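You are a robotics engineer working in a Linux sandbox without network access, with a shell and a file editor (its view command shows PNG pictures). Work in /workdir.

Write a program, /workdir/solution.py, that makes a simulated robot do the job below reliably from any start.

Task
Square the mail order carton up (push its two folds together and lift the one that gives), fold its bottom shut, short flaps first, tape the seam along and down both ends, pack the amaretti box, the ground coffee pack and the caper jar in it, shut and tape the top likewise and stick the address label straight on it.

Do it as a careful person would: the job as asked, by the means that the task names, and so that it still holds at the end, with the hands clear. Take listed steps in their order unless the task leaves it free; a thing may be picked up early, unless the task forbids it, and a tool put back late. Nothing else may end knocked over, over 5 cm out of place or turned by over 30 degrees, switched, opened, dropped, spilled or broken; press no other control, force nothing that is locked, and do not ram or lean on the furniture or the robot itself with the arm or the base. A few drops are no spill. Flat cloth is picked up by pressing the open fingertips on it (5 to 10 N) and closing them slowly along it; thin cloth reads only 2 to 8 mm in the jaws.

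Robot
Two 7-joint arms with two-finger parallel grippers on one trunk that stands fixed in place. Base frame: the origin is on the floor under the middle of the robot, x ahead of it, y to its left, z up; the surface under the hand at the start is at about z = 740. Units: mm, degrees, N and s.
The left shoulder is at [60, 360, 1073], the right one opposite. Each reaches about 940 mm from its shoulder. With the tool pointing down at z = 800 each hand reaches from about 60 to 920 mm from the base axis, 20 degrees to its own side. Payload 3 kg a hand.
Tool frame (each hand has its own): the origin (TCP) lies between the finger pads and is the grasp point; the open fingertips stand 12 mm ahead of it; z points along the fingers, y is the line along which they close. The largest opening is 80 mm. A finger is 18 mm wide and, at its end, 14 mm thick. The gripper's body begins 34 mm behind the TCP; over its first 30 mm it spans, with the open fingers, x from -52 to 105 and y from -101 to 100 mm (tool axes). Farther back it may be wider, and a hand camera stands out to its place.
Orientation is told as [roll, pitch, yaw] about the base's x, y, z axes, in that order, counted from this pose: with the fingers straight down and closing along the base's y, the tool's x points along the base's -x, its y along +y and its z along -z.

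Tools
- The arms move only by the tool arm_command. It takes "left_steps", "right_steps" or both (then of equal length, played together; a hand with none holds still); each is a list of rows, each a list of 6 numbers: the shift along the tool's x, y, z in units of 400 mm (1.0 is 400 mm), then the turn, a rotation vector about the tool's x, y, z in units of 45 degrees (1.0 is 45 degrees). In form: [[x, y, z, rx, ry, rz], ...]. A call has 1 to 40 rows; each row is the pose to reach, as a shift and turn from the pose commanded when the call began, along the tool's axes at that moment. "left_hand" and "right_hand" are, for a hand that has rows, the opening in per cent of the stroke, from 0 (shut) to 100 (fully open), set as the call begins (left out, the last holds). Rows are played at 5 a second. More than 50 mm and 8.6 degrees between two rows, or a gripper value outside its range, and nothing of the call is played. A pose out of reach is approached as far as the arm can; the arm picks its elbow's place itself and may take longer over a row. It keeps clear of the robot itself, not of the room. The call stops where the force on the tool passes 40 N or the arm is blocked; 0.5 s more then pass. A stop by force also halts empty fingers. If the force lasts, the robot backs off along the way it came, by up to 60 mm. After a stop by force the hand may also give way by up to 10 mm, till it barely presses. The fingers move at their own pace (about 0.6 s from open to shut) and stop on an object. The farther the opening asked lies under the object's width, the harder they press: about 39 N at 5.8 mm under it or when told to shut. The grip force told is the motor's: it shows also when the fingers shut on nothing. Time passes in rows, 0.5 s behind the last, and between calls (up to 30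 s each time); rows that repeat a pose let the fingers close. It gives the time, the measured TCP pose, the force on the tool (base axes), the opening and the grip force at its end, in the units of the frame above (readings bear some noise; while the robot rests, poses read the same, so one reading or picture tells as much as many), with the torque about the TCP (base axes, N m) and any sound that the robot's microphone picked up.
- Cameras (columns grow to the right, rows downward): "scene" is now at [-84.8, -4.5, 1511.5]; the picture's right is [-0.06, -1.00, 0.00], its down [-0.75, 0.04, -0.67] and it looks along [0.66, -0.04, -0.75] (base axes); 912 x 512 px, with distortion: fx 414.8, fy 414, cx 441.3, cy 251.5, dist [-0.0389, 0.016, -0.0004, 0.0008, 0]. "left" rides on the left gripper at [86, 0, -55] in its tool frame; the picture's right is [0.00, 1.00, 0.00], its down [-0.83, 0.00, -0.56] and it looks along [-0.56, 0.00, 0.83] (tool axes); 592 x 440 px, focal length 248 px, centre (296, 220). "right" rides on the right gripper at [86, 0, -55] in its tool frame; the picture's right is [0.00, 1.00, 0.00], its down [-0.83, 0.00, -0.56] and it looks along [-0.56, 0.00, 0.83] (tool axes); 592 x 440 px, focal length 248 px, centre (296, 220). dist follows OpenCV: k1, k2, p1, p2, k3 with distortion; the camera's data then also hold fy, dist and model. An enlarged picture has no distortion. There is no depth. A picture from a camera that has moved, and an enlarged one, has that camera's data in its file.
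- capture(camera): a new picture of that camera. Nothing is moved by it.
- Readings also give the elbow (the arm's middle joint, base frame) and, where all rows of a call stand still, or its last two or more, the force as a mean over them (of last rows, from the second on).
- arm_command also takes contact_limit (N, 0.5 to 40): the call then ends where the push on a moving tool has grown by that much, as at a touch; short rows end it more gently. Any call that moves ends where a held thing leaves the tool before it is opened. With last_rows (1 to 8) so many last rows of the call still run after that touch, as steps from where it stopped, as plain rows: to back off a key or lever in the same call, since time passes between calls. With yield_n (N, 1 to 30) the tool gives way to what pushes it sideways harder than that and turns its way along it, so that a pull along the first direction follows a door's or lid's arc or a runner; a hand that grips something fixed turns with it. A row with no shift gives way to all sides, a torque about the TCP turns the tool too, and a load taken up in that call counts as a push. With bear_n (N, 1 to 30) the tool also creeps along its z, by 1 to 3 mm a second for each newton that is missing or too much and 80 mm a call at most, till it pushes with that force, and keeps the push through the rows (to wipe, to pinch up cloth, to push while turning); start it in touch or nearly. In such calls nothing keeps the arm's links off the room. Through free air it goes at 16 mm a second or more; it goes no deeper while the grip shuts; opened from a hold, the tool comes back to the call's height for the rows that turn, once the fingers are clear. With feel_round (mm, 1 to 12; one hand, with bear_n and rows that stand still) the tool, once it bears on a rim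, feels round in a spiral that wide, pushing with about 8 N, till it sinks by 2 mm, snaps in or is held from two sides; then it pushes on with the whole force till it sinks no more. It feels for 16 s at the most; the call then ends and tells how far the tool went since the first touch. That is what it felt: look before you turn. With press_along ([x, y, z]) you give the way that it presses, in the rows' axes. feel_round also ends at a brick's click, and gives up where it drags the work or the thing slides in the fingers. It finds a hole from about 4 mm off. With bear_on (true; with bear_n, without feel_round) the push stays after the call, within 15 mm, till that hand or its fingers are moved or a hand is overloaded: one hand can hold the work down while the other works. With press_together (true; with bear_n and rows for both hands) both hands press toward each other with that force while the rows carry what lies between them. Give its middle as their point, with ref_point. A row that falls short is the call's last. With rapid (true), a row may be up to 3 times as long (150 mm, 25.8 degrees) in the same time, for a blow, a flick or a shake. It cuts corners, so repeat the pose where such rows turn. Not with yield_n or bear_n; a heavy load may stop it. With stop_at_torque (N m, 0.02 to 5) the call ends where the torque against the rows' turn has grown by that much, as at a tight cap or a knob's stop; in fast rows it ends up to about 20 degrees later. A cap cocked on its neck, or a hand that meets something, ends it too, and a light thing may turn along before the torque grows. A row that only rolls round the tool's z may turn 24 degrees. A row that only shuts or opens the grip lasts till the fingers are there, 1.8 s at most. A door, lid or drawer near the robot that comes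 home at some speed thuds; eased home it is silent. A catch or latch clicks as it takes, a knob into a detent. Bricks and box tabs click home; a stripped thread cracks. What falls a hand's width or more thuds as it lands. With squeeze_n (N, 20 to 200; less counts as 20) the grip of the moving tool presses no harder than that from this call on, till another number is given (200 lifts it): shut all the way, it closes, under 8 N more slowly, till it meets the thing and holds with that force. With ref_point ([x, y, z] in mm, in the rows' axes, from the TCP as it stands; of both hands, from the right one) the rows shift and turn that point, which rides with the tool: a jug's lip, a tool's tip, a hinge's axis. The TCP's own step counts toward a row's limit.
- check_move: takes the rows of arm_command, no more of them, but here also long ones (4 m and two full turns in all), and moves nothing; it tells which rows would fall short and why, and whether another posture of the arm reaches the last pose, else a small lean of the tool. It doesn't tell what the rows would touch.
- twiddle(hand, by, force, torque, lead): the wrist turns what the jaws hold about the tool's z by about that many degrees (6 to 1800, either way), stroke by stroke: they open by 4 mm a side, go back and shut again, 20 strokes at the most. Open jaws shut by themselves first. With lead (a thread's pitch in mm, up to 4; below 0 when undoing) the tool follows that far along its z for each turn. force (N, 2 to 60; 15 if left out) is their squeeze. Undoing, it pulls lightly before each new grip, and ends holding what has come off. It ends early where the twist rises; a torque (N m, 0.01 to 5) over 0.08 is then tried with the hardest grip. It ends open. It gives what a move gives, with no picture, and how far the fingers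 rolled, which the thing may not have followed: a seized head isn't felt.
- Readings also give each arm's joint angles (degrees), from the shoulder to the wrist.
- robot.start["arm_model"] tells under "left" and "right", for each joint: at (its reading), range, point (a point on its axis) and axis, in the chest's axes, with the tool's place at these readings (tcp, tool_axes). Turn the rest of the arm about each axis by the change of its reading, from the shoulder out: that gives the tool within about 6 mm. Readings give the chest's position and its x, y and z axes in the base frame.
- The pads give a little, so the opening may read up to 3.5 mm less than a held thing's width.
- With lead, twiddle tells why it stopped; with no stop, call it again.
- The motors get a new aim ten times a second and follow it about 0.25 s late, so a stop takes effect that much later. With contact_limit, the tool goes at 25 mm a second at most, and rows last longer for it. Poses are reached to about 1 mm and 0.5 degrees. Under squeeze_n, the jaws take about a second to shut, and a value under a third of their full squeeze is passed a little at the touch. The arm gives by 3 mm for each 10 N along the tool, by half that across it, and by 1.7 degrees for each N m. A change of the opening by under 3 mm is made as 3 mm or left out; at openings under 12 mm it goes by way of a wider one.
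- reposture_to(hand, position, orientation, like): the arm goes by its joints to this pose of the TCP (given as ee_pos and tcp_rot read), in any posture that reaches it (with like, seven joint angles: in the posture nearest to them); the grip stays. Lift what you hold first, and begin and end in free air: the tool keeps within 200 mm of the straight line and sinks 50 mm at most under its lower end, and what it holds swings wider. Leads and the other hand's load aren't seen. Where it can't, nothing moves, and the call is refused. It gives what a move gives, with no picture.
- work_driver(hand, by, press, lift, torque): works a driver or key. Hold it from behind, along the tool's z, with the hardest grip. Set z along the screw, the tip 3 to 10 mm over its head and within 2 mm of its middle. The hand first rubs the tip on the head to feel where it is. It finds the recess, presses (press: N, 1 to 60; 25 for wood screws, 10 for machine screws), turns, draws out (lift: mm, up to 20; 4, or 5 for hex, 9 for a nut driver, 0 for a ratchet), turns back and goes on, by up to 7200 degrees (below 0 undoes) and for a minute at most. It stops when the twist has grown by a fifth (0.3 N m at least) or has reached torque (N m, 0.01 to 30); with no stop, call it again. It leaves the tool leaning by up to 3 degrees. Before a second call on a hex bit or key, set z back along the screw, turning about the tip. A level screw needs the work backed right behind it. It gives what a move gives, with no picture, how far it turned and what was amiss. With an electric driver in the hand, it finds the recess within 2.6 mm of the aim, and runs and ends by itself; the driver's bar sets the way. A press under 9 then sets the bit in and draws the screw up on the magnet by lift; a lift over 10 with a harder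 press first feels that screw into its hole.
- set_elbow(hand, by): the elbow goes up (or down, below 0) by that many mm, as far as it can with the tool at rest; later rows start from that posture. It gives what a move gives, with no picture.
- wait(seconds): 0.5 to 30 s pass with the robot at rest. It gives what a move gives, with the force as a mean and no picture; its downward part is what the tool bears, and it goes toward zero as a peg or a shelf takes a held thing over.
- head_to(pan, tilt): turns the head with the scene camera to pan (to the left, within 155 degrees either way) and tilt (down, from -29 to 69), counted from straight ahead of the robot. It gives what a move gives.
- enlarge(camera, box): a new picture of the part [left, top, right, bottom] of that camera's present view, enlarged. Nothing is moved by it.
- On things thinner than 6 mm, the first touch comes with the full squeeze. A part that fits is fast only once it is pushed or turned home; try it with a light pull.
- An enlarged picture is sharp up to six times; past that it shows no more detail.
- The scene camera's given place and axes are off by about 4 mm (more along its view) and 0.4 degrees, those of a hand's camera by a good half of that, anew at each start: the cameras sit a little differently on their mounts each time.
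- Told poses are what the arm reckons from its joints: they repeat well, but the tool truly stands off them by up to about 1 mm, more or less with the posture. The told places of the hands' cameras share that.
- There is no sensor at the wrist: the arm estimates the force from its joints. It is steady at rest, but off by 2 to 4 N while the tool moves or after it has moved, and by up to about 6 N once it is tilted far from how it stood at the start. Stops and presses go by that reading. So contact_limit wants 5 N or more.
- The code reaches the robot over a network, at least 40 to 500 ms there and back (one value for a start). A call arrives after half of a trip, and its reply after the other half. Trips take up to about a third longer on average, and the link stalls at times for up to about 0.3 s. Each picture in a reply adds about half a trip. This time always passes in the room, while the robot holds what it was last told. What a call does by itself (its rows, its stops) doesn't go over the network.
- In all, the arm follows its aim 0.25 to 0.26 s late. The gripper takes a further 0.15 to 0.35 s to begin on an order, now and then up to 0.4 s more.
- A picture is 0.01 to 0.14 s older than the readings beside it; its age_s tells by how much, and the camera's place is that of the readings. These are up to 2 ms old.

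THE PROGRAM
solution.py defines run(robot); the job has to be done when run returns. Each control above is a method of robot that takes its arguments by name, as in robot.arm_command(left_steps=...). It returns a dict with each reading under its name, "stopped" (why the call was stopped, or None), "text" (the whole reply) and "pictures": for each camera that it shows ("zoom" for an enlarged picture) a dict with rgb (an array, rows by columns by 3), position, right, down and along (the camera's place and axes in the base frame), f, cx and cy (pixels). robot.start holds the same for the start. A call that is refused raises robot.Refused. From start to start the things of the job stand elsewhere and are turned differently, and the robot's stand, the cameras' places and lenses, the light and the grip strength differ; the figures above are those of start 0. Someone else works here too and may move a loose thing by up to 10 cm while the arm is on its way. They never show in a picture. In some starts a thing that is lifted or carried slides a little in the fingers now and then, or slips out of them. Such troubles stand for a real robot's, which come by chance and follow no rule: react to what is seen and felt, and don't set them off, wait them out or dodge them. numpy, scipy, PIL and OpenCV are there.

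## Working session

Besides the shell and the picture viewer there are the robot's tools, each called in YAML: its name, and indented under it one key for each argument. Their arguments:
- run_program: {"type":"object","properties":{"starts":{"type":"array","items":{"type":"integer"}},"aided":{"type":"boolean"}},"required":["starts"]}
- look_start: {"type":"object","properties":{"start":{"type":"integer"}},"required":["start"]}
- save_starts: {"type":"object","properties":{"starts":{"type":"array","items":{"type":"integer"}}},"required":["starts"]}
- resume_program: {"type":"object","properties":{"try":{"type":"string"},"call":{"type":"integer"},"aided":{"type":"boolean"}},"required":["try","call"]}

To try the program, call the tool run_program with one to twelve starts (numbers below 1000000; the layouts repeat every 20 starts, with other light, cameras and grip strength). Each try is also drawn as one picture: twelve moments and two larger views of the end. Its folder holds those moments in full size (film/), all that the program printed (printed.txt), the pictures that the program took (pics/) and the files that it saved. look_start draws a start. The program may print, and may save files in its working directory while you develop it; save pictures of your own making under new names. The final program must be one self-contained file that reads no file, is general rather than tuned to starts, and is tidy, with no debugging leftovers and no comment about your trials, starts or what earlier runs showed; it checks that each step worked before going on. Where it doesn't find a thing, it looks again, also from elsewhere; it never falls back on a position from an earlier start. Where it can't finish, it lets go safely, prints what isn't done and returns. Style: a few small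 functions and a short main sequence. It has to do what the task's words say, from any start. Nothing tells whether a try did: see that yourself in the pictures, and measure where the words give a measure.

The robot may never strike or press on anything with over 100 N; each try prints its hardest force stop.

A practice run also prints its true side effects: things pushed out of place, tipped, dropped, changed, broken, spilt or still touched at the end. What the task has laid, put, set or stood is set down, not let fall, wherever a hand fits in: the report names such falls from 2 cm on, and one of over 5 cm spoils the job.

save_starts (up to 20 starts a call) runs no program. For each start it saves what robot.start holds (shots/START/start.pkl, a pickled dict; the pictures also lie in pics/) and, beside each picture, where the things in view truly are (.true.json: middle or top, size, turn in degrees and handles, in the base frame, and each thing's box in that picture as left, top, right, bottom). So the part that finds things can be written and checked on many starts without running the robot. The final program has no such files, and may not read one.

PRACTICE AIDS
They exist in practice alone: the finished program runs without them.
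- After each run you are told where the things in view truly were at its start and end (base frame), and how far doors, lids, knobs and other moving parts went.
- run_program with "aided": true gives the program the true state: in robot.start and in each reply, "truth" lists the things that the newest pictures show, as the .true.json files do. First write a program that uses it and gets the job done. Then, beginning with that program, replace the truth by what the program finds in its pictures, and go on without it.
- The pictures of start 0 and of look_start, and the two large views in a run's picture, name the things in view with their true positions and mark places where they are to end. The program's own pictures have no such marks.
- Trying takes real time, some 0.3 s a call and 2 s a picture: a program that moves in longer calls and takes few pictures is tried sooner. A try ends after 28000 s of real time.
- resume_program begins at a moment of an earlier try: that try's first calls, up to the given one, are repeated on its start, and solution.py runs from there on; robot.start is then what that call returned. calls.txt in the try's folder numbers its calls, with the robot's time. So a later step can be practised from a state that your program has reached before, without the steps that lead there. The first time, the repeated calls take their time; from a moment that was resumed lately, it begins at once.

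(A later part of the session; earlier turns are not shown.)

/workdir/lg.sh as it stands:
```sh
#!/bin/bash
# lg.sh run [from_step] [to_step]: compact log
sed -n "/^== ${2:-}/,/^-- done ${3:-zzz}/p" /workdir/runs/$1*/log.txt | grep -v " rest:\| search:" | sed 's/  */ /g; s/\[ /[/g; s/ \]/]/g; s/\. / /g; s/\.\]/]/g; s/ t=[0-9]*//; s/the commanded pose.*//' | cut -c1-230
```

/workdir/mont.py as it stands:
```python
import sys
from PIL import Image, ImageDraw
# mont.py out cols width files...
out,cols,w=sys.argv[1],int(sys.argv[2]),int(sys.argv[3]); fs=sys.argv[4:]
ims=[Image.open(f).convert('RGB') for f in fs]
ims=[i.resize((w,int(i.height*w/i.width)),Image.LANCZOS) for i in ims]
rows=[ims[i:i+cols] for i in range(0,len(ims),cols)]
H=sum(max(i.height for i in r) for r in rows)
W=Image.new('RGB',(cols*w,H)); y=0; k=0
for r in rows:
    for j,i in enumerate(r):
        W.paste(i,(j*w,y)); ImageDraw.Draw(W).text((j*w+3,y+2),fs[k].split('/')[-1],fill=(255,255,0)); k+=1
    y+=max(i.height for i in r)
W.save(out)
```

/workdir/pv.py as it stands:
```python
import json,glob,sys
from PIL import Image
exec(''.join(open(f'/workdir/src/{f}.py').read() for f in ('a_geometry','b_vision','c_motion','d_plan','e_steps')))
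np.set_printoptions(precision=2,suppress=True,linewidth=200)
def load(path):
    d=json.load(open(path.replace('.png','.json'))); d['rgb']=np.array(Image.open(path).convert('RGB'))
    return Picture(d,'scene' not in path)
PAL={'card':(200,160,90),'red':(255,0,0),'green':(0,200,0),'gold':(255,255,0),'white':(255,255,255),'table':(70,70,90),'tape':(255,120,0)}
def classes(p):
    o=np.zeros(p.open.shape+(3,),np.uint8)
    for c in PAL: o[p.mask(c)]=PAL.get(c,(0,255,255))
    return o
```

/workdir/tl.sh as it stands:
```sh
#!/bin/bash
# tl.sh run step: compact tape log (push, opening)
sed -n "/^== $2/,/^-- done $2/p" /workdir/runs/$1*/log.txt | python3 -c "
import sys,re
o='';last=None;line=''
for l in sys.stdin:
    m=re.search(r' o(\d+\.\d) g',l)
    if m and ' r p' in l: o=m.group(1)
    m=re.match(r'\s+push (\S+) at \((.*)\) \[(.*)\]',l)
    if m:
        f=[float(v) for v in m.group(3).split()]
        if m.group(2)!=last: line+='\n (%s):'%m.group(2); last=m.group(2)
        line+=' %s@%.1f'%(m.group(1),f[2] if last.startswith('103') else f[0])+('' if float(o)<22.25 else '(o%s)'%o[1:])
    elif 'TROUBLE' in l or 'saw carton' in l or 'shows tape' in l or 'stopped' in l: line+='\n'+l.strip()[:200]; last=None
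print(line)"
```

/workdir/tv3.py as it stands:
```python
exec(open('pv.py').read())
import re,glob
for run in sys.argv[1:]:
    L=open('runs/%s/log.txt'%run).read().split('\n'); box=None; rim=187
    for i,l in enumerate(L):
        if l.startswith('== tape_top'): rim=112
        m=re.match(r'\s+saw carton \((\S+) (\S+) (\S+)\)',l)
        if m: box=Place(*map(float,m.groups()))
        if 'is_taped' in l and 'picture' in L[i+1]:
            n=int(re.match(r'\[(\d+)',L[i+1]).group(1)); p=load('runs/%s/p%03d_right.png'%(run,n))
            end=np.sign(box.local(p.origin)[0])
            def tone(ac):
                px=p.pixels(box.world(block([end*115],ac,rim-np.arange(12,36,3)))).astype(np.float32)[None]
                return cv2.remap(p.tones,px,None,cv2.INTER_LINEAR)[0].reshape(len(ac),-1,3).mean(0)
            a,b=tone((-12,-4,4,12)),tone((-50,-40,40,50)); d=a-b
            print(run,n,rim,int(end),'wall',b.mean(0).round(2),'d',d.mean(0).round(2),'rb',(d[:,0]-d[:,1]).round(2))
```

```bash
cd /workdir; ls runs/065_start4 | grep -v "^p[0-9]"; python3 mont.py v/m.png 2 1400 runs/065_start4/p267_scene.png runs/065_start4/p278_left.png runs/065_start4/p280_left.png runs/065_start4/p287_scene.png; python3 - <<E
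import json
T=json.load(open('runs/065_start4/truth.json'))
for k in ('261','267','278','280','287'):
    print(k, {a:T[k]['amaretti box'][a] for a in ('centre','yaw','tilt') } if 'amaretti box' in T[k] else None)
E
```

```text
after_fold_long_bottom_flaps.pkl
after_fold_short_bottom_flaps.pkl
after_make_room.pkl
after_open_carton.pkl
after_splay_top.pkl
after_square_carton.pkl
after_stand_carton_up.pkl
after_tape_bottom.pkl
after_turn_carton_to_spot.pkl
after_turn_over.pkl
calls.txt
film
film.png
log.txt
pics
printed.txt
solution.py
truth.json
261 {'centre': [457.0, 160.0, 765.0], 'yaw': 0.0, 'tilt': 0}
267 {'centre': [452.0, 35.0, 765.0], 'yaw': -119.0, 'tilt': 0}
278 {'centre': [452.0, 35.0, 765.0], 'yaw': -119.0, 'tilt': 0}
280 {'centre': [452.0, 35.0, 765.0], 'yaw': -119.0, 'tilt': 0}
287 {'centre': [482.0, -165.0, 812.0], 'yaw': -161.0, 'tilt': 0}
```

View /workdir/v/m.png

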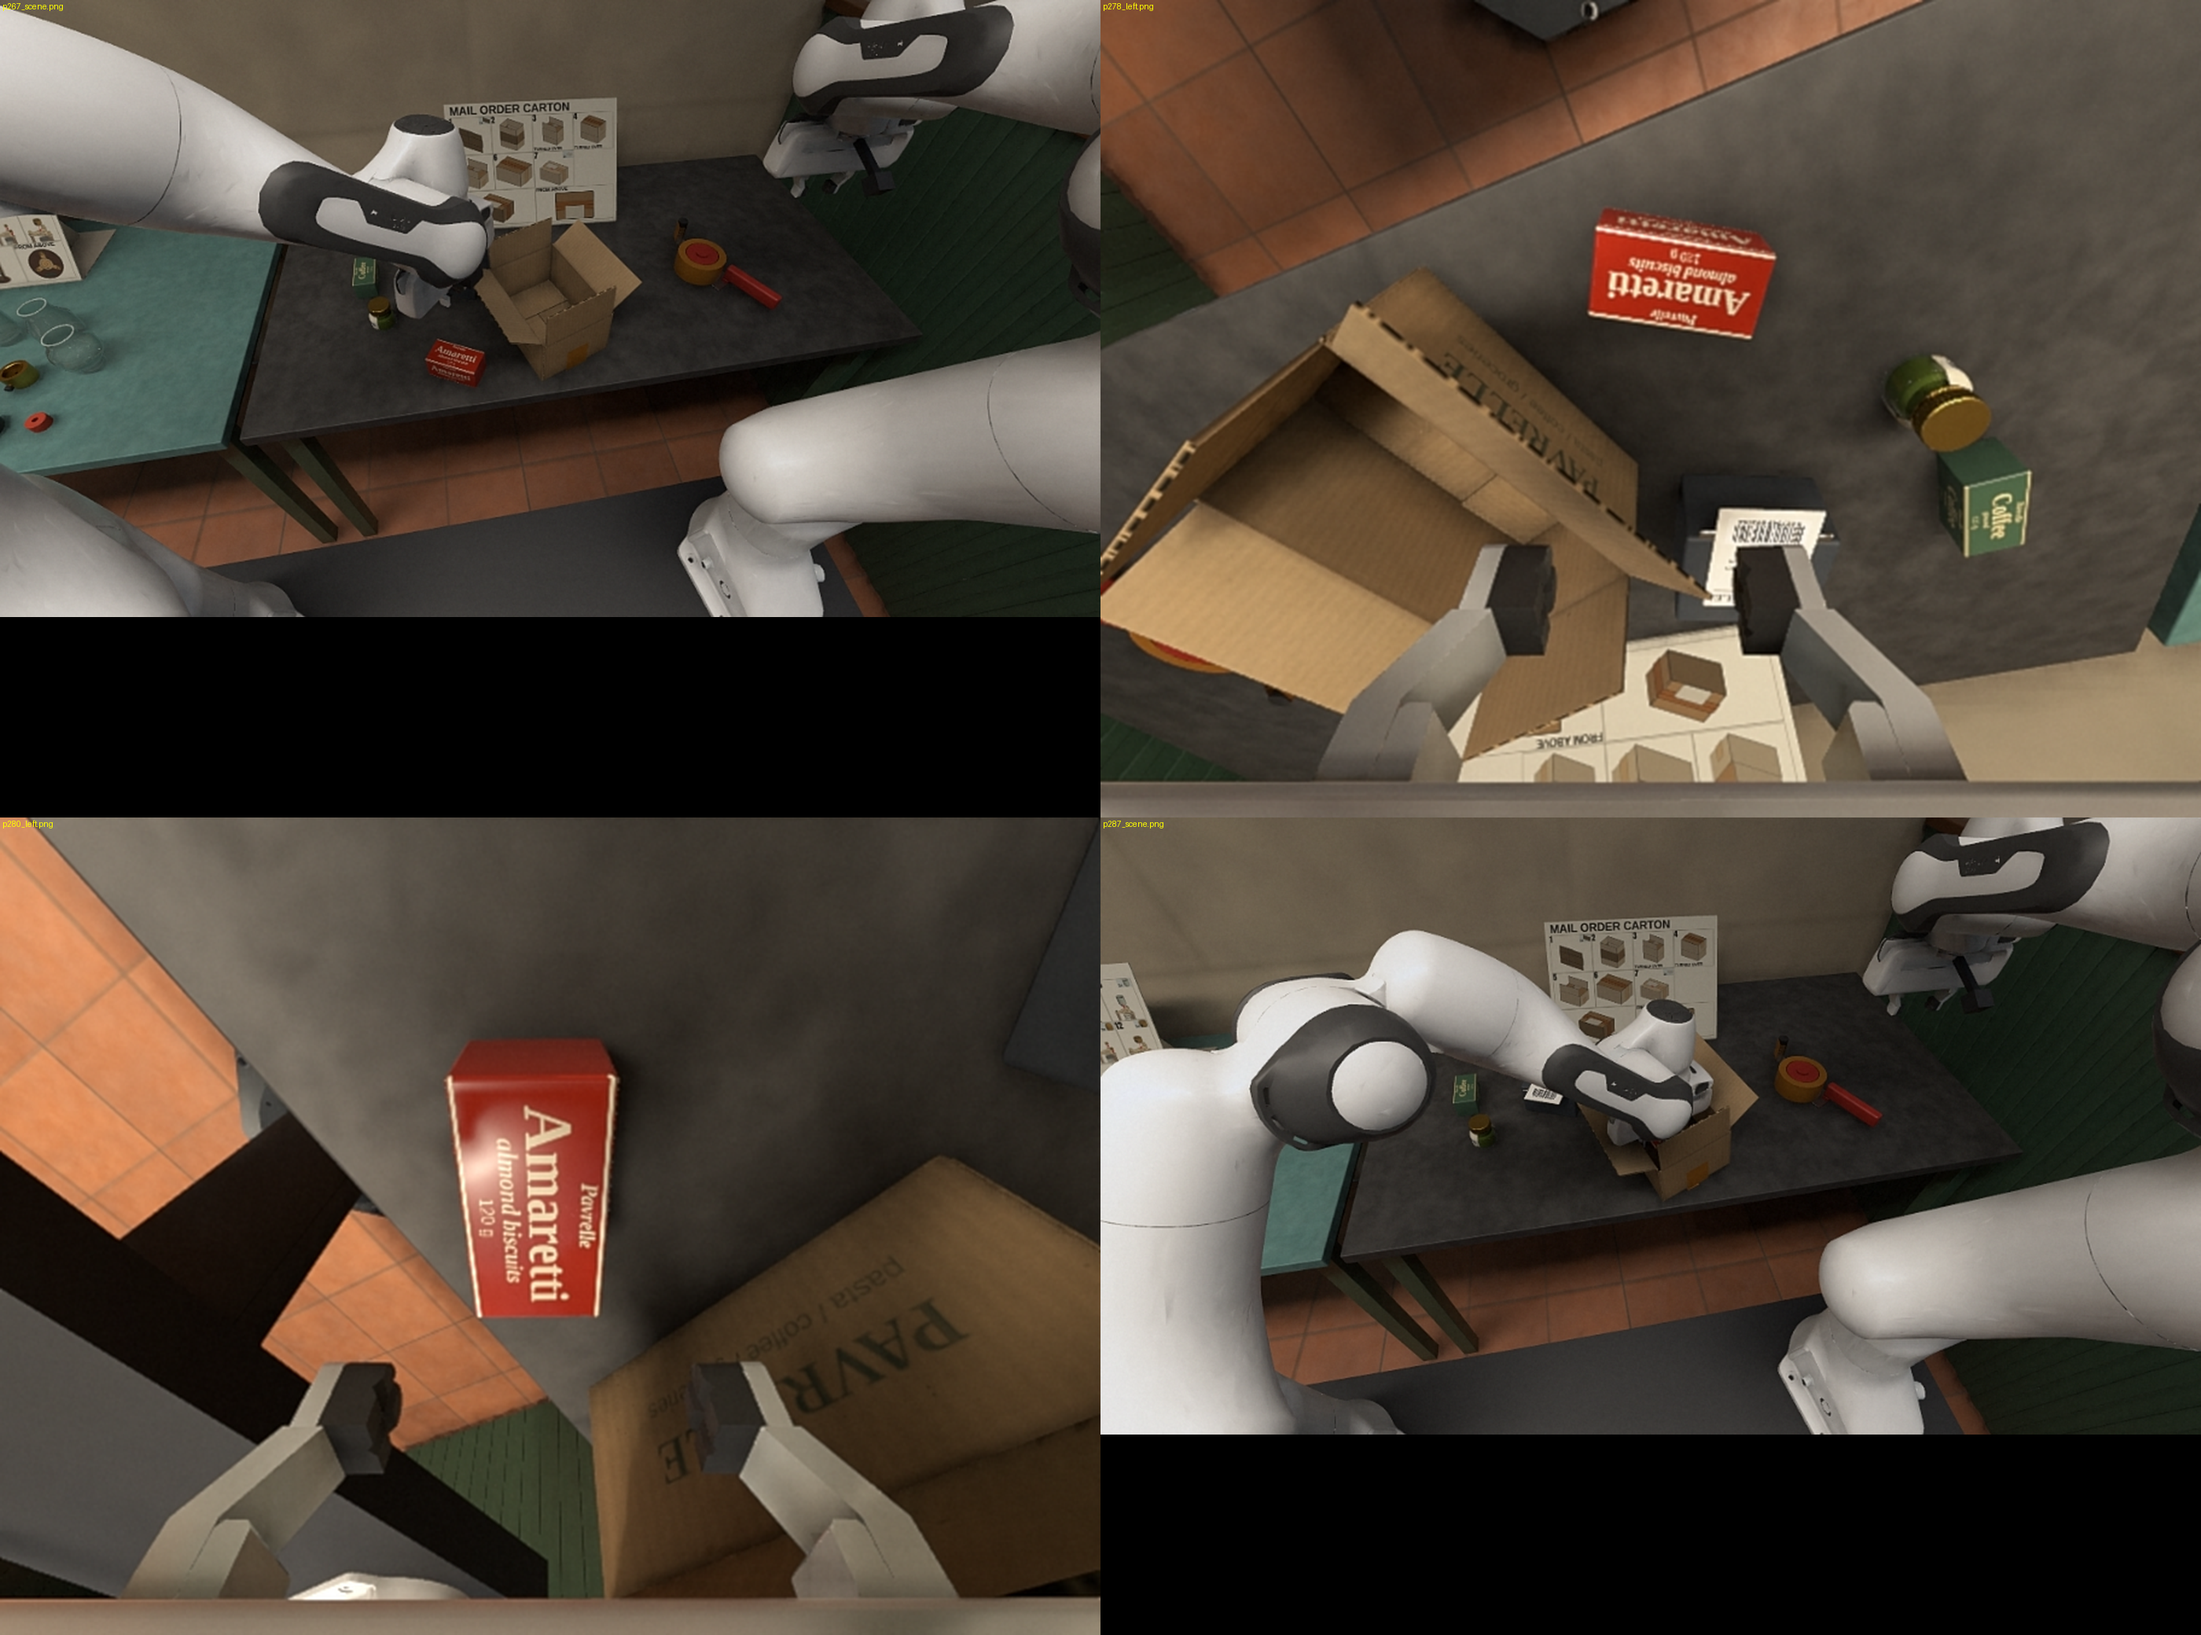

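```bash
cd /workdir; grep -n "TROUBLE\|^== \|stopped" runs/065_start5/log.txt | cut -c1-200; ./lg.sh 065_start5 make_room make_room | grep -v picture | head -50
```

```text
10:== make_room
65:== open_carton
82:== stand_carton_up
99:== square_carton
118:== turn_carton_to_spot
136:== fold_short_bottom_flaps
150:== fold_long_bottom_flaps
164:== tape_bottom
302:!! TROUBLE <run_path>.Trouble: the tape does not cover the seam and both ends
445:== turn_over
466:== splay_top
480:== pack_goods
546:== fold_top
572:== tape_top
708:== stick_label
729:!! TROUBLE <run_path>.Trouble: the arm was stopped: stopped in row 6 (left hand): the force on the tool passed its limit at 44 N (the readings are from after the stop) (hand on the other arm); the
== make_room
 saw flat carton (563.6 -159.9 60.7) err 1.1 1.1 0.7 match 0.98
 saw ground coffee pack (451.1 88.1 13.7) err -3.9 2.1 -0.3 match 0.96
[13] pick_good:692 l p[451 88.3 865.9] r[0 0 14] F[-1.5 0.3 1] T[-4 -18 -2] o63.8 g0 e1371 
[15] pick_good:699 l p[452.5 86.9 831] r[0 0 14] F[-0.7 -0.1 0.4] T[6 -6 1] o63.8 g0 e1356 
[16] pick_good:700 l p[452.8 86.1 781.2] r[0 0 14] F[-0.6 0.3 -0.9] T[-5 -4 12] o63.8 g0 e1330 
[17] pick_good:701 l p[452.6 86.1 781.3] r[0 0 14] F[-0.7 0 -0.8] T[11 -27 19] o47.1 g20 e1330 
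[18] pick_good:702 l p[453 86.3 811.6] r[0 0 14] F[-0.3 0.3 -0.7] T[-1 -1 -7] o47.1 g20 e1346 
[19] park_good:719 l p[670.3 370 795.9] r[0 0 0] F[0.1 0.1 -2.1] T[2 15 -5] o47.1 g20 e1284 
[20] park_good:720 l p[670.3 369.2 781.4] r[0 0 0] F[-0.2 0.2 -1] T[1 22 3] o47.1 g20 e1275 
[21] park_good:722 l p[670.4 369.3 781.4] r[0 0 0] F[0.1 0 0.4] T[-2 25 2] o58.9 g0 e1275 
[22] park_good:723 l p[670.3 369.6 851.6] r[0 0 0] F[-0.7 -0.4 0.5] T[8 -13 -2] o58.9 g0 e1312 
 saw flat carton (562.9 -160.0 60.2) err 0.4 0.9 0.2 match 0.98
 saw caper jar (548.6 99.2 -24.2) err -5.4 3.2 -1.2 match 0.92
[29] pick_good:692 l p[549.1 98.8 880.3] r[0 0 -40] F[-0.7 0.4 1] T[1 -13 4] o68.0 g0 e1346 
[31] pick_good:699 l p[550 101.6 846] r[0 0 -50] F[0.4 -0.1 1.1] T[1 22 -8] o68.0 g0 e1331 
[32] pick_good:700 l p[549.9 101.5 796.1] r[0 0 -50] F[-0.6 0.2 1.3] T[14 -17 7] o68.0 g0 e1305 
[33] pick_good:701 l p[549.8 101.5 796.1] r[0 0 -50] F[-1 0.5 2.3] T[9 -16 9] o42.9 g17 e1305 
[34] pick_good:702 l p[549.3 102.2 826.1] r[0 0 -50] F[-0.3 -0.4 -2.1] T[1 -13 -3] o42.9 g17 e1321 
[35] park_good:719 l p[790.5 339.7 812] r[0 0 0] F[0.2 0.2 -1] T[0 -3 -12] o42.9 g17 e1206 
[36] park_good:720 l p[790.4 339.5 796.5] r[0 0 0] F[-0.1 0.8 0] T[-18 -3 -9] o42.9 g17 e1196 
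[37] park_good:722 l p[790.4 339.5 796.5] r[0 0 0] F[0 0.8 0.8] T[-18 -6 -9] o55.1 g0 e1196 
[38] park_good:723 l p[790.1 340.1 866.7] r[0 0 0] F[-0.5 0.1 -1.2] T[7 11 14] o55.1 g0 e1232 
 saw flat carton (563.4 -160.0 60.2) err 0.9 1.0 0.2 match 0.98
[42] slide_flat_carton:758 r p[552.9 -178.1 780.6] r[0 0 60] F[0.2 0 0.3] T[8 18 1] o80.2 g0 e1314 
[43] slide_flat_carton:759 r p[553.5 -178.3 765.1] r[0 0 60] F[1.7 -2.9 3] T[37 28 -1] o80.2 g0 e1304 
[44] slide_flat_carton:762 r p[547.9 -93.9 764.9] r[0 0 112] F[-1.9 -3.8 9.3] T[16 -4 0] o79.8 g0 e1287 
[45] slide_flat_carton:763 r p[547.8 -92.6 841.7] r[0 0 112] F[1.1 -1.2 0.7] T[24 15 6] o80.2 g0 e1328 
 saw flat carton (549.4 -83.6 91.2) err 0.1 -0.6 0.2 match 0.98
[48] slide_flat_carton:758 r p[549.1 -103.3 779.6] r[0 0 92] F[0.8 -1.2 2] T[17 3 5] o80.2 g0 e1299 
[49] slide_flat_carton:759 r p[549.5 -103.6 765.2] r[0 0 91] F[1.1 0.3 3.2] T[3 6 2] o80.2 g0 e1289 
[50] slide_flat_carton:762 r p[555.2 -155.7 765] r[0 0 90] F[-2.1 -3 13.1] T[-14 33 -6] o80.2 g0 e1298 
[51] slide_flat_carton:763 r p[554.8 -154.9 841.4] r[0 0 90] F[0.7 0.8 -1.1] T[-8 12 1] o80.2 g0 e1339 
 saw flat carton (551.8 -133.2 91.1) err 0.5 0.8 0.1 match 0.98
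-- done make_room at call 53
```

```bash
cd /workdir; ./lg.sh 065_start5 pack_goods fold_top | cut -c1-200
```

```text
== pack_goods
[342] picture right bbf=90 btf=-52 bw=92 fbf=90 ftf=-53 lbf=90 ltf=0 lw=87 rtf=1 rw=87 C[554 -159 797] yaw 16.7 
 saw carton (552.8 -157.8 17.3) [92.8 3.6 -50.5] match 0.95
[344] rest-REPOSTURE:451 r p[450.1 -560.4 1100] r[0 0 0] F[1.5 1 1.5] T[-1 16 -8] o39.9 g0 e1392 [3 -23 -28 136 -11 66 -18] 
[346] picture left btf=-52 ftf=-53 ltf=0 I[551.0, -160.0, 748.0] 16.0 
 saw amaretti box (509.4 326.4 -51.3) err -4.6 1.4 -0.3 match 0.97
[347] pick_good:692 l p[508.3 326.8 869.5] r[0 0 -51] F[-0.4 -0.3 0.1] T[-3 12 -3] o67.6 g0 e1380 
[348] picture left btf=-52 ftf=-53 ltf=0 I[551.0, -160.0, 748.0] 16.0 
[349] pick_good:699 l p[509.9 328.4 835] r[0 0 -51] F[-0.4 0 0.7] T[-17 -12 -19] o67.6 g0 e1367 
[350] pick_good:700 l p[509.8 329.3 785] r[0 0 -51] F[-0.1 0.2 -0.4] T[-2 11 -3] o67.6 g0 e1341 
[351] pick_good:701 l p[509.9 329 785.5] r[0 0 -51] F[0.2 0.4 -0.7] T[-4 12 3] o46.4 g17 e1342 
[352] pick_good:702 l p[509.7 329 815] r[0 0 -51] F[-0.1 0.2 -1.2] T[-5 -9 -24] o46.4 g17 e1358 
[353] pack_good:1169 l p[511.6 -154.9 923.2] r[0 0 -162] F[-0.7 0.8 -2.1] T[-12 -15 -20] o46.4 g17 e1293 
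[354] pack_good:1171 l p[495.6 -161.5 822.8] r[0 0 -163] F[-2.5 -0.9 13.4] T[-13 -39 -29] o46.4 g17 e1256 
[355] pack_good:1173 l p[495.4 -161.2 823.1] r[0 0 -163] F[-1.6 1 10.1] T[-9 -22 -23] o55.5 g0 e1254 
[356] pack_good:1174 l p[494.6 -160.1 878.2] r[0 0 -163] F[-0.1 -0.8 -1.4] T[-2 -27 -7] o55.5 g0 e1281 
[357] is_packed:1157 l p[494 -160.6 969.5] r[0 0 -163] F[0.4 0.6 -1] T[4 -6 -28] o55.5 g0 e1312 
[358] picture left bbf=90 btf=-52 bw=92 fbf=90 ftf=-53 lbf=89 ltf=0 lw=87 rtf=1 rw=87 C[551.5 -159 797] yaw 16.6 
 shows red 0.06 (99)
[361] picture right bbf=90 btf=-52 bw=92 fbf=90 ftf=-53 lbf=89 ltf=0 lw=87 rtf=1 rw=87 C[551.5 -159 797] yaw 16.6 
 saw carton (552.5 -157.8 17.2) [92.1 0.3 -49.5] match 0.95
[364] picture left btf=-52 ltf=0 I[548.0, -160.0, 748.0] 16.0 
 saw ground coffee pack (668.3 371.1 -0.3) err -3.7 2.1 -0.3 match 0.96
[365] pick_good:692 l p[667.5 371.3 865] r[0 0 0] F[0.4 0.3 -0.1] T[-12 -11 -24] o64.2 g0 e1319 
[366] picture left btf=-52 ltf=0 I[548.0, -160.0, 748.0] 16.0 
[367] pick_good:699 l p[669.7 370.3 831.3] r[0 0 0] F[-0.7 0.4 -0.1] T[10 -9 -15] o64.2 g0 e1302 
[368] pick_good:700 l p[669.3 370.6 786] r[0 0 0] F[-0.3 -0.3 0] T[7 -9 -6] o64.2 g0 e1279 
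[369] pick_good:701 l p[669.1 370.3 785.8] r[0 0 0] F[-0.8 -0.3 0.2] T[8 -13 -2] o47.1 g20 e1279 
[370] pick_good:702 l p[669.3 370.1 815.8] r[0 0 0] F[-0.3 -0.4 -1.4] T[-1 -7 -15] o47.1 g20 e1295 
[371] pack_good:1169 l p[597.5 -128.3 925.4] r[0 0 17] F[-0.2 -0.4 -1.4] T[-8 2 -32] o47.1 g19 e1261 
[372] pack_good:1171 l p[606.2 -124.9 821.3] r[1 0 17] F[-3.7 1.4 5.9] T[51 -9 -17] o47.1 g20 e1210 
[373] pack_good:1173 l p[606.4 -125 821.3] r[1 0 17] F[-3.2 2.8 10.6] T[58 1 -19] o55.9 g0 e1210 
[374] pack_good:1174 l p[605.2 -124.7 874.4] r[0 0 17] F[-1.1 0.2 -1] T[3 -8 -13] o55.9 g0 e1239 
[375] is_packed:1157 l p[605.3 -125.1 967.8] r[0 0 17] F[0.7 -0.1 -0.1] T[-4 10 -30] o55.9 g0 e1270 
[376] picture left bbf=90 btf=-52 bw=92 fbf=90 ftf=-53 ltf=0 lw=87 rbf=89 rtf=-1 rw=87 C[556.5 -159.5 797] yaw 17.5 
 shows green 0.10 (167)
[379] picture right bbf=90 btf=-52 bw=92 fbf=90 ftf=-53 lbf=89 ltf=0 lw=87 rtf=-1 rw=87 C[556.5 -159.5 797] yaw 17.5 
 saw carton (559.5 -157.8 17.8) [92.4 -1.5 -49.1] match 0.95
[382] picture left btf=-52 ltf=0 I[553.0, -160.0, 748.0] 17.0 
 saw caper jar (791.6 341.8 -17.8) err -5.4 2.8 -44.8 match 0.90
[383] pick_good:692 l p[792.1 341.3 880.1] r[0 0 -48] F[-0.8 0.6 0.1] T[-10 9 -29] o68.0 g0 e1236 
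[384] picture left btf=-52 ltf=0 I[553.0, -160.0, 748.0] 17.0 
[385] pick_good:699 l p[792.9 344.6 845] r[0 0 -44] F[-0.4 0.6 -0.2] T[-47 -3 -19] o68.0 g0 e1219 
[386] pick_good:700 l p[792.6 344.4 796.1] r[0 0 -44] F[0.1 -1.3 1.1] T[8 10 -12] o68.0 g0 e1193 
[387] pick_good:701 l p[792.5 344.3 796] r[0 0 -44] F[-0.3 -1.4 1.3] T[2 11 -10] o43.3 g20 e1193 
[388] pick_good:702 l p[792.5 344.4 826.6] r[0 0 -44] F[-0.8 -0.1 -1.8] T[-10 -1 -5] o43.3 g21 e1210 
[389] pack_good:1169 l p[574.9 -197.4 926.9] r[0 0 -72] F[-0.8 0.6 -0.7] T[-12 -1 -40] o43.3 g20 e1227 
[390] pack_good:1171 l p[576.2 -197.3 814.7] r[0 -1 -72] F[-1.4 0 7.6] T[-22 -19 -16] o43.3 g21 e1179 
[391] pack_good:1173 l p[576.8 -198.2 811.9] r[0 -1 -72] F[-1.9 -0.9 8.7] T[-47 -36 -2] o52.4 g0 e1176 
[392] pack_good:1174 l p[575.7 -196.8 864.8] r[0 0 -72] F[-0.5 0.1 -0.1] T[9 -1 -11] o52.4 g0 e1202 
[393] is_packed:1157 l p[576.2 -197.5 970.5] r[0 0 -72] F[-0.1 0.2 -1.2] T[-9 8 2] o52.4 g0 e1235 
[394] picture left bbf=90 btf=-52 bw=92 fbf=90 ftf=-53 ltf=0 lw=87 rbf=89 rtf=-1 rw=87 C[556.5 -159.5 797] yaw 17.5 
 shows gold 0.08 (130)
-- done pack_goods at call 395
== fold_top
[397] picture right bbf=90 btf=-52 bw=92 fbf=90 ftf=-53 lbf=89 ltf=0 lw=87 rtf=-1 rw=87 C[556.5 -159.5 797] yaw 17.5 
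 saw carton (560.5 -157.5 17.9) [92 -2.1 -49.9] match 0.95
[398] stroke_short_flaps:885 l p[384.8 -208 964.2] r[0 -18 -72] F[-0.7 0.9 0.1] T[-37 2 -10] o80.2 g0 e1346 | r p[738.5 -108.6 963] r[0 -18 108] F[1.4 -0.9 0.7] T[23 31 -3] o80.2 g0 e1271 
[399] stroke_short_flaps:886 l p[384.9 -208.5 901.9] r[0 -18 -72] F[0 0 0.2] T[-5 -6 -18] o80.2 g0 e1324 | r p[738.7 -108.9 899.7] r[0 -18 108] F[0.6 -1.4 2.7] T[18 5 -7] o80.2 g0 e1249 
[400] stroke_short_flaps:888 l p[449.2 -188.5 853.2] r[1 -18 -72] F[-0.5 -1 7.7] T[38 11 -6] o79.8 g0 e1293 | r p[676.5 -129.4 848.8] r[0 -18 108] F[1.5 -1 6.3] T[17 44 -2] o80.2 g0 e1279 
[401] stroke_short_flaps:889 l p[445.1 -186.9 883.8] r[0 -18 -72] F[-2.1 0 -0.1] T[-11 -16 -16] o79.8 g0 e1310 | r p[675.8 -129.1 887.3] r[0 -18 108] F[1.6 -1.1 -0.4] T[33 18 -9] o80.2 g0 e1296 
[402] stroke_short_flaps:890 l p[377.3 -54.3 989.2] r[0 -18 -72] F[0 -0.3 -0.5] T[2 3 -18] o80.2 g0 e1394 | r p[745.6 -260.4 987.8] r[0 -18 108] F[1.2 -0.2 0.9] T[4 24 0] o80.2 g0 e1295 
[403] fold_top:957 l p[550.7 -124.1 959.5] r[0 0 -72] F[-0.7 -0.1 -0.5] T[-4 -9 -19] o44.8 g0 e1301 
[404] fold_top:958 l p[549.9 -124.7 870] r[0 0 -72] F[0.2 0.8 0.6] T[-11 -1 -6] o0.0 g20 e1270 
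[405] fold_top:959 l p[550.7 -124.1 817.7] r[0 0 -72] F[0 -0.1 8.2] T[4 7 -15] o0.0 g20 e1244 
[406] get_under:955 r p[616.3 -332.6 877.7] r[0 -40 108] F[0.4 0.7 0.5] T[16 17 3] o80.2 g0 e1316 
[407] fold_top:961 r p[579.4 -212.6 898.5] r[0 -40 108] F[1.2 -1.9 4.4] T[33 -10 2] o80.2 g0 e1343 
[408] fold_top:962 l p[544 -105 960.3] r[0 0 -72] F[0.1 -0.2 0.7] T[-8 8 -28] o0.0 g20 e1314 
[409] fold_top:963 r p[575.1 -198.1 869.9] r[0 -40 107] F[6.1 -5.2 14.1] T[-3 39 26] o80.2 g0 e1333 
[410] get_under:955 l p[505.3 16.1 878.6] r[0 -40 -72] F[1.3 0.4 0.2] T[0 -3 -7] o79.4 g0 e1350 
[411] fold_top:965 l p[548.6 -119.6 872.1] r[0 -40 -72] F[-2.2 4.2 5.5] T[-8 -16 7] o79.4 g0 e1293 
[412] fold_top:965 l p[548.8 -120.1 870.9] r[0 -40 -72] F[-3.7 5.5 9.1] T[-16 -3 15] o79.4 g0 e1293 
[413] release_long_flaps:902 l p[538.4 -88.3 911] r[0 -40 -72] F[1.5 0.9 -0.5] T[2 5 -7] o79.4 g0 e1326 | r p[583.7 -227.6 910.3] r[0 -40 107] F[3.1 0 1.1] T[2 16 17] o80.2 g0 e1346 
[414] release_long_flaps:903 l p[519.4 -26.2 980.6] r[0 -40 -72] F[1.3 0.4 -0.6] T[1 23 -12] o79.4 g0 e1373 | r p[603.9 -289.2 980.3] r[0 -40 107] F[3.7 -0.5 2.3] T[-2 26 26] o80.2 g0 e1357 
[417] picture right bbf=90 btf=47 bw=92 fbf=90 ftf=38 lbf=89 ltf=88 lw=87 rtf=88 rw=87 C[559.5 -157.5 797] yaw 15.8 
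 saw carton (560.5 -155.8 16.7) [91.2 90 47.8] match 0.96
-- done fold_top at call 417
```

```bash
cd /workdir; for d in runs/0[3-6]*; do [ -f $d/log.txt ] && grep -A7 "saw amaretti" $d/log.txt | grep -E " g(1[0-9]|2[0-9]|3[0-9]) " | head -1 | sed "s|^|$d |; s/F\[.*\] T\[[^]]*\]//" | cut -c1-150; done; grep -rn "amaretti" runs/065_start5/calls.txt | head -3; sed -n 346,353p runs/065_start5/calls.txt | cut -c1-300; python3 - <<E
import json
T=json.load(open('runs/065_start5/truth.json'))
for k in ('346','348','358','376','394'):
    print(k, T[k].get('amaretti box'))
E
```

```text
runs/057_start0 [17] pick_good:688 t=34 l p[451.8   5.8 794.3] r[  0   0 -99]  o49.8 g18 e1318 
runs/057_start2 [33] pick_good:688 t=74 l p[608.7  98.8 793.9] r[  0   0 -86]  o48.5 g17 e1283 
runs/057_start3 [54] pick_good:688 t=119 l p[442.1  67.8 794.2] r[  0   0 -82]  o49.4 g15 e1335 
runs/058_start0 [237] pick_good:692 t=533 l p[579.8 247.4 785.4] r[0 0 0]  o49.8 g18 e1308 
runs/062_start0 [17] pick_good:698 t=38 l p[452.7   5.3 786.3] r[   0    0 -100]  o49.8 g18 e1312  
runs/062_start1 [50] pick_good:698 t=108 l p[504.2 116.2 785.5] r[  0   0 -91]  o49.6 g17 e1324  
runs/062_start2 [17] pick_good:698 t=39 l p[609.9  92.6 786.1] r[  0   0 -86]  o48.5 g17 e1277  
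runs/062_start3 [37] pick_good:698 t=74 l p[441.8  68.3 785.9] r[  0   0 -82]  o49.4 g16 e1333  
runs/065_start1 [64] pick_good:701 t=139 l p[504.6 116.5 786.2] r[  0   0 -91]  o49.3 g17 e1324  
runs/065_start4 [17] pick_good:701 t=44 l p[520.3 111.  786.2] r[  0   0 -90]  o50.0 g18 e1317  
runs/065_start5 [351] pick_good:701 t=775 l p[509.9 329.  785.5] r[  0   0 -51]  o46.4 g17 e1342  
runs/065_start6 [17] pick_good:701 t=42 l p[517.9  38.6 785.8] r[   0    0 -124]  o49.9 g16 e1301  
346 765.4 s capture
347 767.6 s arm_command
348 767.8 s capture
349 768.9 s arm_command
350 771.5 s arm_command
351 774.8 s arm_command
352 776.1 s arm_command
353 781.5 s arm_command
346 {'name': 'amaretti box', 'centre': [514.0, 325.0, 765.0], 'size': [100.0, 52.0, 50.0], 'yaw': 129.0, 'tilt': 0, 'foot_top_z': [740.0, 790.0]}
348 {'name': 'amaretti box', 'centre': [514.0, 325.0, 765.0], 'size': [100.0, 52.0, 50.0], 'yaw': 129.0, 'tilt': 0, 'foot_top_z': [740.0, 790.0]}
358 {'name': 'amaretti box', 'centre': [491.0, -165.0, 772.0], 'size': [100.0, 52.0, 50.0], 'yaw': 18.0, 'tilt': 0, 'foot_top_z': [747.0, 797.0]}
376 {'name': 'amaretti box', 'centre': [496.0, -167.0, 772.0], 'size': [100.0, 52.0, 50.0], 'yaw': 19.0, 'tilt': 0, 'foot_top_z': [747.0, 797.0]}
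394 {'name': 'amaretti box', 'centre': [496.0, -167.0, 772.0], 'size': [100.0, 52.0, 50.0], 'yaw': 19.0, 'tilt': 0, 'foot_top_z': [747.0, 797.0]}
```

```bash
cd /workdir; ./tl.sh 065_start5 tape_bottom | cut -c1-200 | head -70; python3 tv3.py 065_start5 065_start6 065_start4
```

```text
saw carton (554.0 -167.0 16.0) [ 87.9 103.5  47.5]  match 0.93
 (116, -48, 0): 1.0@15.5 1.6@14.0 1.4@12.5 0.9@11.0 0.9@9.5 1.7@8.0 2.0@6.5 2.6@5.0 3.9@3.5 5.5@2.0 5.5@1.1 5.9@0.1
 (116, -40, 0): 6.7@-0.5
 (116, -31, 0): 5.9@-0.6
 (116, -22, 0): 6.2@-1.2
 (116, -13, 0): 6.6@-1.7
 (103, 10, 10): -5.1@10.5 -5.6@9.0 -5.0@7.5 -2.3@6.0 -2.7@4.5
 (95, 10, 10): -3.9@-1.7
 (-122, -9, 50): -1.6@-19.2 -0.9@-17.7 -0.6@-16.2 -1.4@-14.7 -0.4@-13.2 -1.1@-11.7 -0.8@-10.2 -0.9@-8.7 -0.4@-7.2 1.8@-5.7 3.4@-4.2 4.1@-3.4 3.9@-3.2
 (-122, -17, 50): 3.9@-2.8
 (-122, -25, 50): 3.4@-2.4
 (-122, -33, 50): 2.7@-1.7
 (-122, -41, 50): 5.0@-0.4
 (-122, -49, 50): 3.5@-0.4
saw carton (553.5 -163.8 16.9) [87.  91.3 90.6]  match 0.97
shows tape 0.24 (20)
shows tape 0.24 (20)
shows tape 0.09 (7)
!! TROUBLE <run_path>.Trouble: the tape does not cover the seam and both ends
saw carton (553.8 -164.5 16.3) [87.9 90.  90.4]  match 0.97
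 (116, -48, 0): 1.5@15.5 0.8@14.0 1.2@12.5 1.1@11.0 1.9@9.5 3.5@8.0 5.0@6.5 4.9@5.3 5.2@4.1
 (116, -40, 0): 6.0@3.0
 (116, -31, 0): 6.4@2.6
 (116, -22, 0): 5.9@2.3
 (116, -13, 0): 6.1@1.8
 (103, 10, 10): -4.5@10.5 -4.4@9.0 -2.8@7.5 -2.8@6.0 -2.5@4.5 1.0@3.0 1.2@2.6
 (95, 10, 10): 2.5@1.8
 (-122, -9, 50): -1.0@-15.7 -0.8@-14.2 -0.9@-12.7 -1.2@-11.2 -1.0@-9.7 -0.8@-8.2 -0.7@-6.7 0.8@-5.2 2.0@-3.7 2.5@-2.2 3.9@-0.8 4.0@-0.3
 (-122, -17, 50): 3.2@0.1
 (-122, -25, 50): 4.8@1.1
 (-122, -33, 50): 3.7@1.1
 (-122, -41, 50): 3.2@1.7
 (-122, -49, 50): 4.4@2.7
saw carton (553.8 -163.2 17.5) [86.4 92.5 90.6]  match 0.97
shows tape 1.00 (82)
shows tape 1.00 (82)
shows tape 0.79 (65)
065_start5 215 187 -1 wall [ 0.19 -0.29  0.38] d [ 0.24 -0.65 -0.23] rb [0.84 0.86 0.88 0.9  0.9  0.91 0.91 0.89]
065_start5 217 187 1 wall [ 0.27 -0.51 -0.49] d [ 0.15 -0.15 -0.03] rb [0.31 0.32 0.34 0.33 0.32 0.3  0.25 0.23]
065_start5 310 187 -1 wall [ 0.18 -0.28  0.41] d [ 0.24 -0.61 -0.2 ] rb [0.86 0.85 0.85 0.85 0.85 0.85 0.84 0.84]
065_start5 312 187 1 wall [ 0.26 -0.49 -0.47] d [ 0.17 -0.19 -0.08] rb [0.37 0.36 0.36 0.39 0.39 0.38 0.35 0.3 ]
065_start5 503 112 -1 wall [ 0.18 -0.28  0.22] d [ 0.23 -0.6  -0.19] rb [0.83 0.82 0.83 0.84 0.83 0.82 0.81 0.81]
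065_start5 505 112 1 wall [ 0.27 -0.52 -0.6 ] d [ 0.18 -0.19 -0.11] rb [0.44 0.37 0.37 0.39 0.35 0.33 0.33 0.33]
065_start6 255 187 -1 wall [ 0.19 -0.29  0.36] d [ 0.23 -0.63 -0.19] rb [0.86 0.87 0.86 0.85 0.85 0.86 0.86 0.86]
065_start6 257 187 1 wall [ 0.29 -0.55 -0.24] d [ 0.16 -0.16 -0.08] rb [0.33 0.34 0.35 0.35 0.34 0.33 0.29 0.26]
065_start6 453 112 -1 wall [ 0.19 -0.27  0.26] d [ 0.22 -0.54 -0.19] rb [0.8  0.78 0.77 0.75 0.75 0.75 0.75 0.74]
065_start6 455 112 1 wall [ 0.29 -0.56 -0.38] d [ 0.17 -0.2  -0.11] rb [0.45 0.4  0.39 0.38 0.35 0.33 0.32 0.32]
065_start4 224 187 -1 wall [ 0.19 -0.29  0.23] d [ 0.23 -0.61 -0.2 ] rb [0.87 0.87 0.86 0.85 0.84 0.84 0.83 0.82]
065_start4 226 187 1 wall [ 0.25 -0.45 -0.18] d [ 0.21 -0.55 -0.11] rb [0.8  0.79 0.78 0.78 0.78 0.76 0.72 0.71]
```

```bash
cd /workdir; ./lg.sh 065_start5 stick_label zzz | cut -c1-210; ./lg.sh 065_start6 stick_label zzz | cut -c1-210 | grep lay_label
```

```text
== stick_label
[506] label_on_carton:1252 r p[570.5 -188.3 1068.2] r[0 0 16] F[1.2 -1.9 -1.9] T[22 25 -10] o52.1 g0 e1390 
[507] picture right bbf=90 btf=90 bw=92 ftf=90 lbf=89 ltf=90 lw=87 rbf=89 rtf=90 rw=87 C[559.5 -155 797] yaw 16.1 
[509] picture right bbf=90 btf=90 bw=92 fbf=90 ftf=90 lbf=89 ltf=90 lw=87 rtf=90 rw=87 C[559.5 -155 797] yaw 16.1 
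 saw carton (559.0 -154.8 15.8) [93.2 104.4 87.8] match 0.97
[511] picture right btf=90 fbf=90 ftf=90 ltf=90 rbf=89 rtf=90 rw=87 I[556.0, -156.0, 748.0] 16.0 
 saw label (692.1 202.7 -13.0) err -0.9 0.7 -0.0 match 0.99
[512] peel_label:1213 r p[581.8 228.3 886.7] r[-55 0 77] F[-0.8 -3.1 -0.3] T[7 -2 20] o30.0 g0 e1199 
[513] peel_label:1214 r p[609.4 221.9 836] r[-55 0 77] F[-0.9 0.7 0.6] T[-2 3 -22] o30.0 g0 e1159 
[514] peel_label:1215 r p[639 214.8 817.6] r[-55 0 77] F[-1.8 -2.8 -2.1] T[7 -20 15] o30.0 g0 e1133 
[515] peel_label:1216 r p[641.4 214.4 825.7] r[-55 0 77] F[0.1 -2.5 -3.6] T[0 -13 11] o16.0 g0 e1137 
[516] peel_label:1217 r p[647.2 213.2 833.6] r[-55 0 77] F[0.3 0.3 -2.7] T[-5 -8 -9] o16.0 g0 e1139 
[517] peel_label:1218 r p[647.9 213.2 834.5] r[-55 0 77] F[2.1 -0.9 1.1] T[-6 -15 -2] o0.4 g14 e1139 
[518] peel_label:1219 r p[609.6 221.7 900.6] r[-55 0 77] F[-1.1 -1.6 -2.7] T[0 -22 1] o0.4 g14 e1198 
[519] peel_label:1220 r p[609.9 221.9 990.7] r[-55 0 77] F[1.9 -2.2 -4.1] T[-6 -10 6] o0.4 g14 e1237 
[520] lay_label:1234 r p[579.6 -186.8 995] r[-30 0 106] F[0 -1.2 -0.2] T[7 7 7] o0.4 g14 e1390 
[521] lay_label:1235 r p[532.2 -199.8 886.3] r[-30 0 106] F[2.4 1.7 -2.6] T[0 -2 -15] o0.4 g14 e1363 
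[522] lay_label:1236 l p[581.9 -77.5 939.4] r[0 -35 -74] F[0.2 2 -0.1] T[-24 15 -7] o0.0 g27 e1327 
[523] lay_label:1237 l p[600.2 -158.8 899.6] r[-3 -37 -78] F[-2.1 2.2 1] T[-7 -27 -15] o9.9 g0 e1269 
!! TROUBLE <run_path>.Trouble: the arm was stopped: stopped in row 6 (left hand): the force on the tool passed its limit at 44 N (the readings are from after the stop) (hand on the other arm); 
[524] picture scene bbf=90 btf=90 bw=92 ftf=90 lbf=89 ltf=89 lw=87 rbf=89 rtf=89 rw=87 C[561 -167 797] yaw 15.0 
[525] let_go:458 l p[602.4 -156.2 900.3] r[-2 -37 -77] F[-0.8 0.6 0.2] T[11 -7 -1] o22.0 g0 e1271 
[526] let_go:459 l p[597.2 -129.3 951.5] r[-2 -36 -77] F[-0.5 0.2 0.3] T[-1 6 9] o22.0 g0 e1307 
[527] let_go:458 r p[537.1 -211.5 884.7] r[-30 0 105] F[-1.9 -0.2 -2.3] T[0 -29 -17] o12.5 g0 e1361 
[528] let_go:459 r p[515.4 -217.2 938.4] r[-30 0 105] F[0.3 -1.9 -0.2] T[37 -1 -9] o12.5 g0 e1391 
[531] label_on_carton:1252 r p[568.7 -188.8 1069.8] r[0 0 16] F[-0.5 -2.2 -0.5] T[24 12 -22] o12.5 g0 e1390 
[532] picture right bbf=90 btf=90 bw=92 fbf=90 ftf=90 ltf=89 lw=87 rbf=89 rtf=89 rw=87 C[560 -168 797] yaw 15.0 
[533] label_on_carton:1252 r p[568.6 -189.1 1069.9] r[0 0 16] F[0.1 -2.1 -0.1] T[23 20 -15] o12.5 g0 e1391 
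[534] picture right bbf=90 btf=90 bw=92 fbf=90 ftf=90 ltf=89 lw=87 rbf=89 rtf=89 rw=87 C[560 -168 797] yaw 15.0 
-- done stick_label at call 535
[477] lay_label:1234 r p[594.5 -220.2 994.9] r[-30 0 107] F[-0.4 0.7 -1.5] T[2 -5 -7] o0.6 g1 e1390 
[478] lay_label:1235 r p[547 -234.3 885.1] r[-30 0 106] F[1.3 2.1 -0.1] T[-11 0 10] o0.6 g2 e1367 
[479] lay_label:1236 l p[599.6 -113.4 940.1] r[0 -35 -74] F[0.2 0 0] T[-8 -1 13] o0.6 g0 e1308 
[480] lay_label:1237 l p[625.8 -196.9 891.7] r[-1 -35 -74] F[8.5 6.4 0.9] T[-53 59 -71] o0.6 g0 e1233 
[481] lay_label:1237 l p[624.4 -198.6 870.4] r[-2 -35 -72] F[14.6 6.7 9.6] T[-45 212 -71] o0.6 g0 e1221 
[482] lay_label:1238 r p[541.3 -236.1 882.1] r[-31 0 108] F[-14.4 -5.4 -6.3] T[-4 -68 77] o16.4 g0 e1367 
[483] lay_label:1239 r p[531 -238.8 885.2] r[-30 0 106] F[-0.4 0.9 -1.8] T[2 3 -7] o16.4 g0 e1372 
[484] lay_label:1241 r p[506.1 -246.4 907.3] r[-30 0 106] F[-0.8 0.9 -2.1] T[-1 1 -10] o16.4 g0 e1386 
[485] lay_label:1242 r p[521.3 -298.2 1008.7] r[0 0 106] F[-0.3 1.3 -1.7] T[-36 -7 9] o16.4 g0 e1392 
[488] lay_label:1245 l p[615.9 -204.3 888.7] r[1 -35 -74] F[1.2 -0.3 -0.9] T[4 4 -15] o0.0 g34 e1234 
[489] lay_label:1246 l p[582.2 -211.5 888.9] r[0 -35 -73] F[1.1 0 -1.6] T[-11 5 5] o0.0 g34 e1247 
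[490] lay_label:1246 l p[582.2 -212.1 870.3] r[0 -35 -73] F[-1.5 2.3 8.6] T[-20 21 -10] o0.0 g34 e1238 
[491] lay_label:1245 l p[582.1 -211.3 890.7] r[0 -35 -74] F[0.3 0.1 -1.4] T[-5 4 2] o0.0 g35 e1249 
[492] lay_label:1246 l p[543.3 -222 888.6] r[0 -35 -73] F[1.9 0.3 -1.1] T[-3 23 -1] o0.0 g34 e1261 
[493] lay_label:1246 l p[543.3 -222.3 870] r[0 -35 -74] F[-0.6 1.5 8.8] T[13 19 7] o0.0 g35 e1250 
[494] lay_label:1247 l p[543.6 -222.1 890] r[0 -35 -74] F[-0.1 0.2 -0.7] T[-17 8 -4] o0.0 g34 e1262 
```

```bash
cd /workdir; ./lg.sh 065_start5 tape_bottom tape_bottom | grep -v "push" | sed -n 1,200p | awk '/run_tape/{print} /hold_long|held at|take_gun/{print}' | cut -c1-170 | sed -n '8,12p;24,42p'; python3 mont.py v/m.png 3 600 runs/065_start5/p213_right.png runs/065_start5/p215_right.png runs/065_start5/p217_right.png
```

```text
[139] hold_long_flaps:1009 r p[629.5 -321.4 1117.8] r[0 0 106] F[-1.2 -1.9 0.1] T[28 -12 -12] o79.8 g0 e1386 
 held at (548.8 -165.0 16.0) match 0.92
[143] take_gun:985 r p[584.3 -488.5 831.2] r[0 -18 4] F[-0.1 -1.3 1] T[8 6 -1] o51.7 g0 e1338 
[144] take_gun:986 r p[584.6 -488.6 769.7] r[0 -18 4] F[-0.5 -1 0.5] T[13 0 1] o51.7 g0 e1299 
[145] take_gun:987 r p[584.3 -488.2 770] r[0 -18 4] F[-4.3 1.6 5.4] T[33 26 4] o22.0 g34 e1298 
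[180] run_tape:1065 r p[346.4 -225.6 1082.1] r[68 50 -12] F[5.5 0.1 -4.2] T[20 33 57] o22.0 g35 e1382 
[181] run_tape:1065 r p[309 -235.9 1064.6] r[76 38 -7] F[5.6 -0.4 -4] T[3 38 66] o22.0 g35 e1367 
[200] run_tape:1067 r p[379.4 -215.5 1059.7] r[58 58 -21] F[-2.6 -2.9 0.8] T[13 65 29] o22.0 g34 e1396 
[201] run_tape:1068 r p[361.4 -220.6 1059] r[59 58 -20] F[3.8 0 -6.1] T[40 20 44] o22.0 g35 e1392 
[202] run_tape:1069 r p[350.9 -291.3 1079.4] r[59 58 -20] F[4.3 -0.7 -5.9] T[46 29 55] o22.0 g34 e1390 
[203] run_tape:1070 l p[565.7 -81.3 966.2] r[0 -40 -74] F[0.4 -0.2 -0.8] T[5 -3 -5] o79.8 g0 e1328 
[204] run_tape:1071 r p[351.6 -440.8 1139.9] r[59 58 -20] F[4.5 0.8 -4.6] T[2 30 52] o22.0 g34 e1395 
[228] hold_long_flaps:1004 l p[486 -183.8 1011.2] r[0 0 16] F[0.6 -0.3 0.8] T[3 4 -15] o79.8 g0 e1273 
[229] hold_long_flaps:1005 l p[485.4 -183.9 981.7] r[0 0 16] F[-0.1 -0.9 0.6] T[10 -12 -23] o79.8 g0 e1264 
[230] hold_long_flaps:1008 l p[485.7 -183.7 978] r[0 0 16] F[0 -0.1 1.1] T[-6 4 -22] o63.8 g0 e1262 
[231] hold_long_flaps:1008 l p[485.7 -184 969.6] r[0 0 16] F[-0.5 0.3 1.2] T[0 5 7] o50.9 g0 e1260 
[232] hold_long_flaps:1008 l p[485.7 -183.8 960.9] r[0 0 16] F[0.5 -0.8 1.4] T[4 15 7] o41.8 g0 e1257 
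[233] hold_long_flaps:1008 l p[485.7 -184.1 950.4] r[0 0 16] F[0.4 -0.7 -0.2] T[10 -4 -1] o35.7 g0 e1252 
[234] hold_long_flaps:1008 l p[485.6 -184.1 939.1] r[0 0 16] F[-0.2 -0.3 4.5] T[5 17 2] o33.1 g0 e1249 
[235] hold_long_flaps:1009 r p[628.8 -320.2 1117.7] r[0 0 107] F[0.3 -1.8 1.5] T[32 3 -3] o63.8 g0 e1385 
 held at (551.2 -164.5 15.7) match 0.90
[239] take_gun:985 r p[583.1 -487 830.1] r[0 -18 4] F[-0.2 -2.4 0.4] T[16 -1 9] o52.1 g0 e1338 
[240] take_gun:986 r p[582.6 -486.6 769.5] r[0 -18 4] F[0.1 -0.4 1.8] T[17 11 -3] o52.1 g0 e1298 
[241] take_gun:987 r p[583 -486.9 769.7] r[0 -18 4] F[-2.6 0.8 2.6] T[1 20 0] o22.0 g35 e1299 
```

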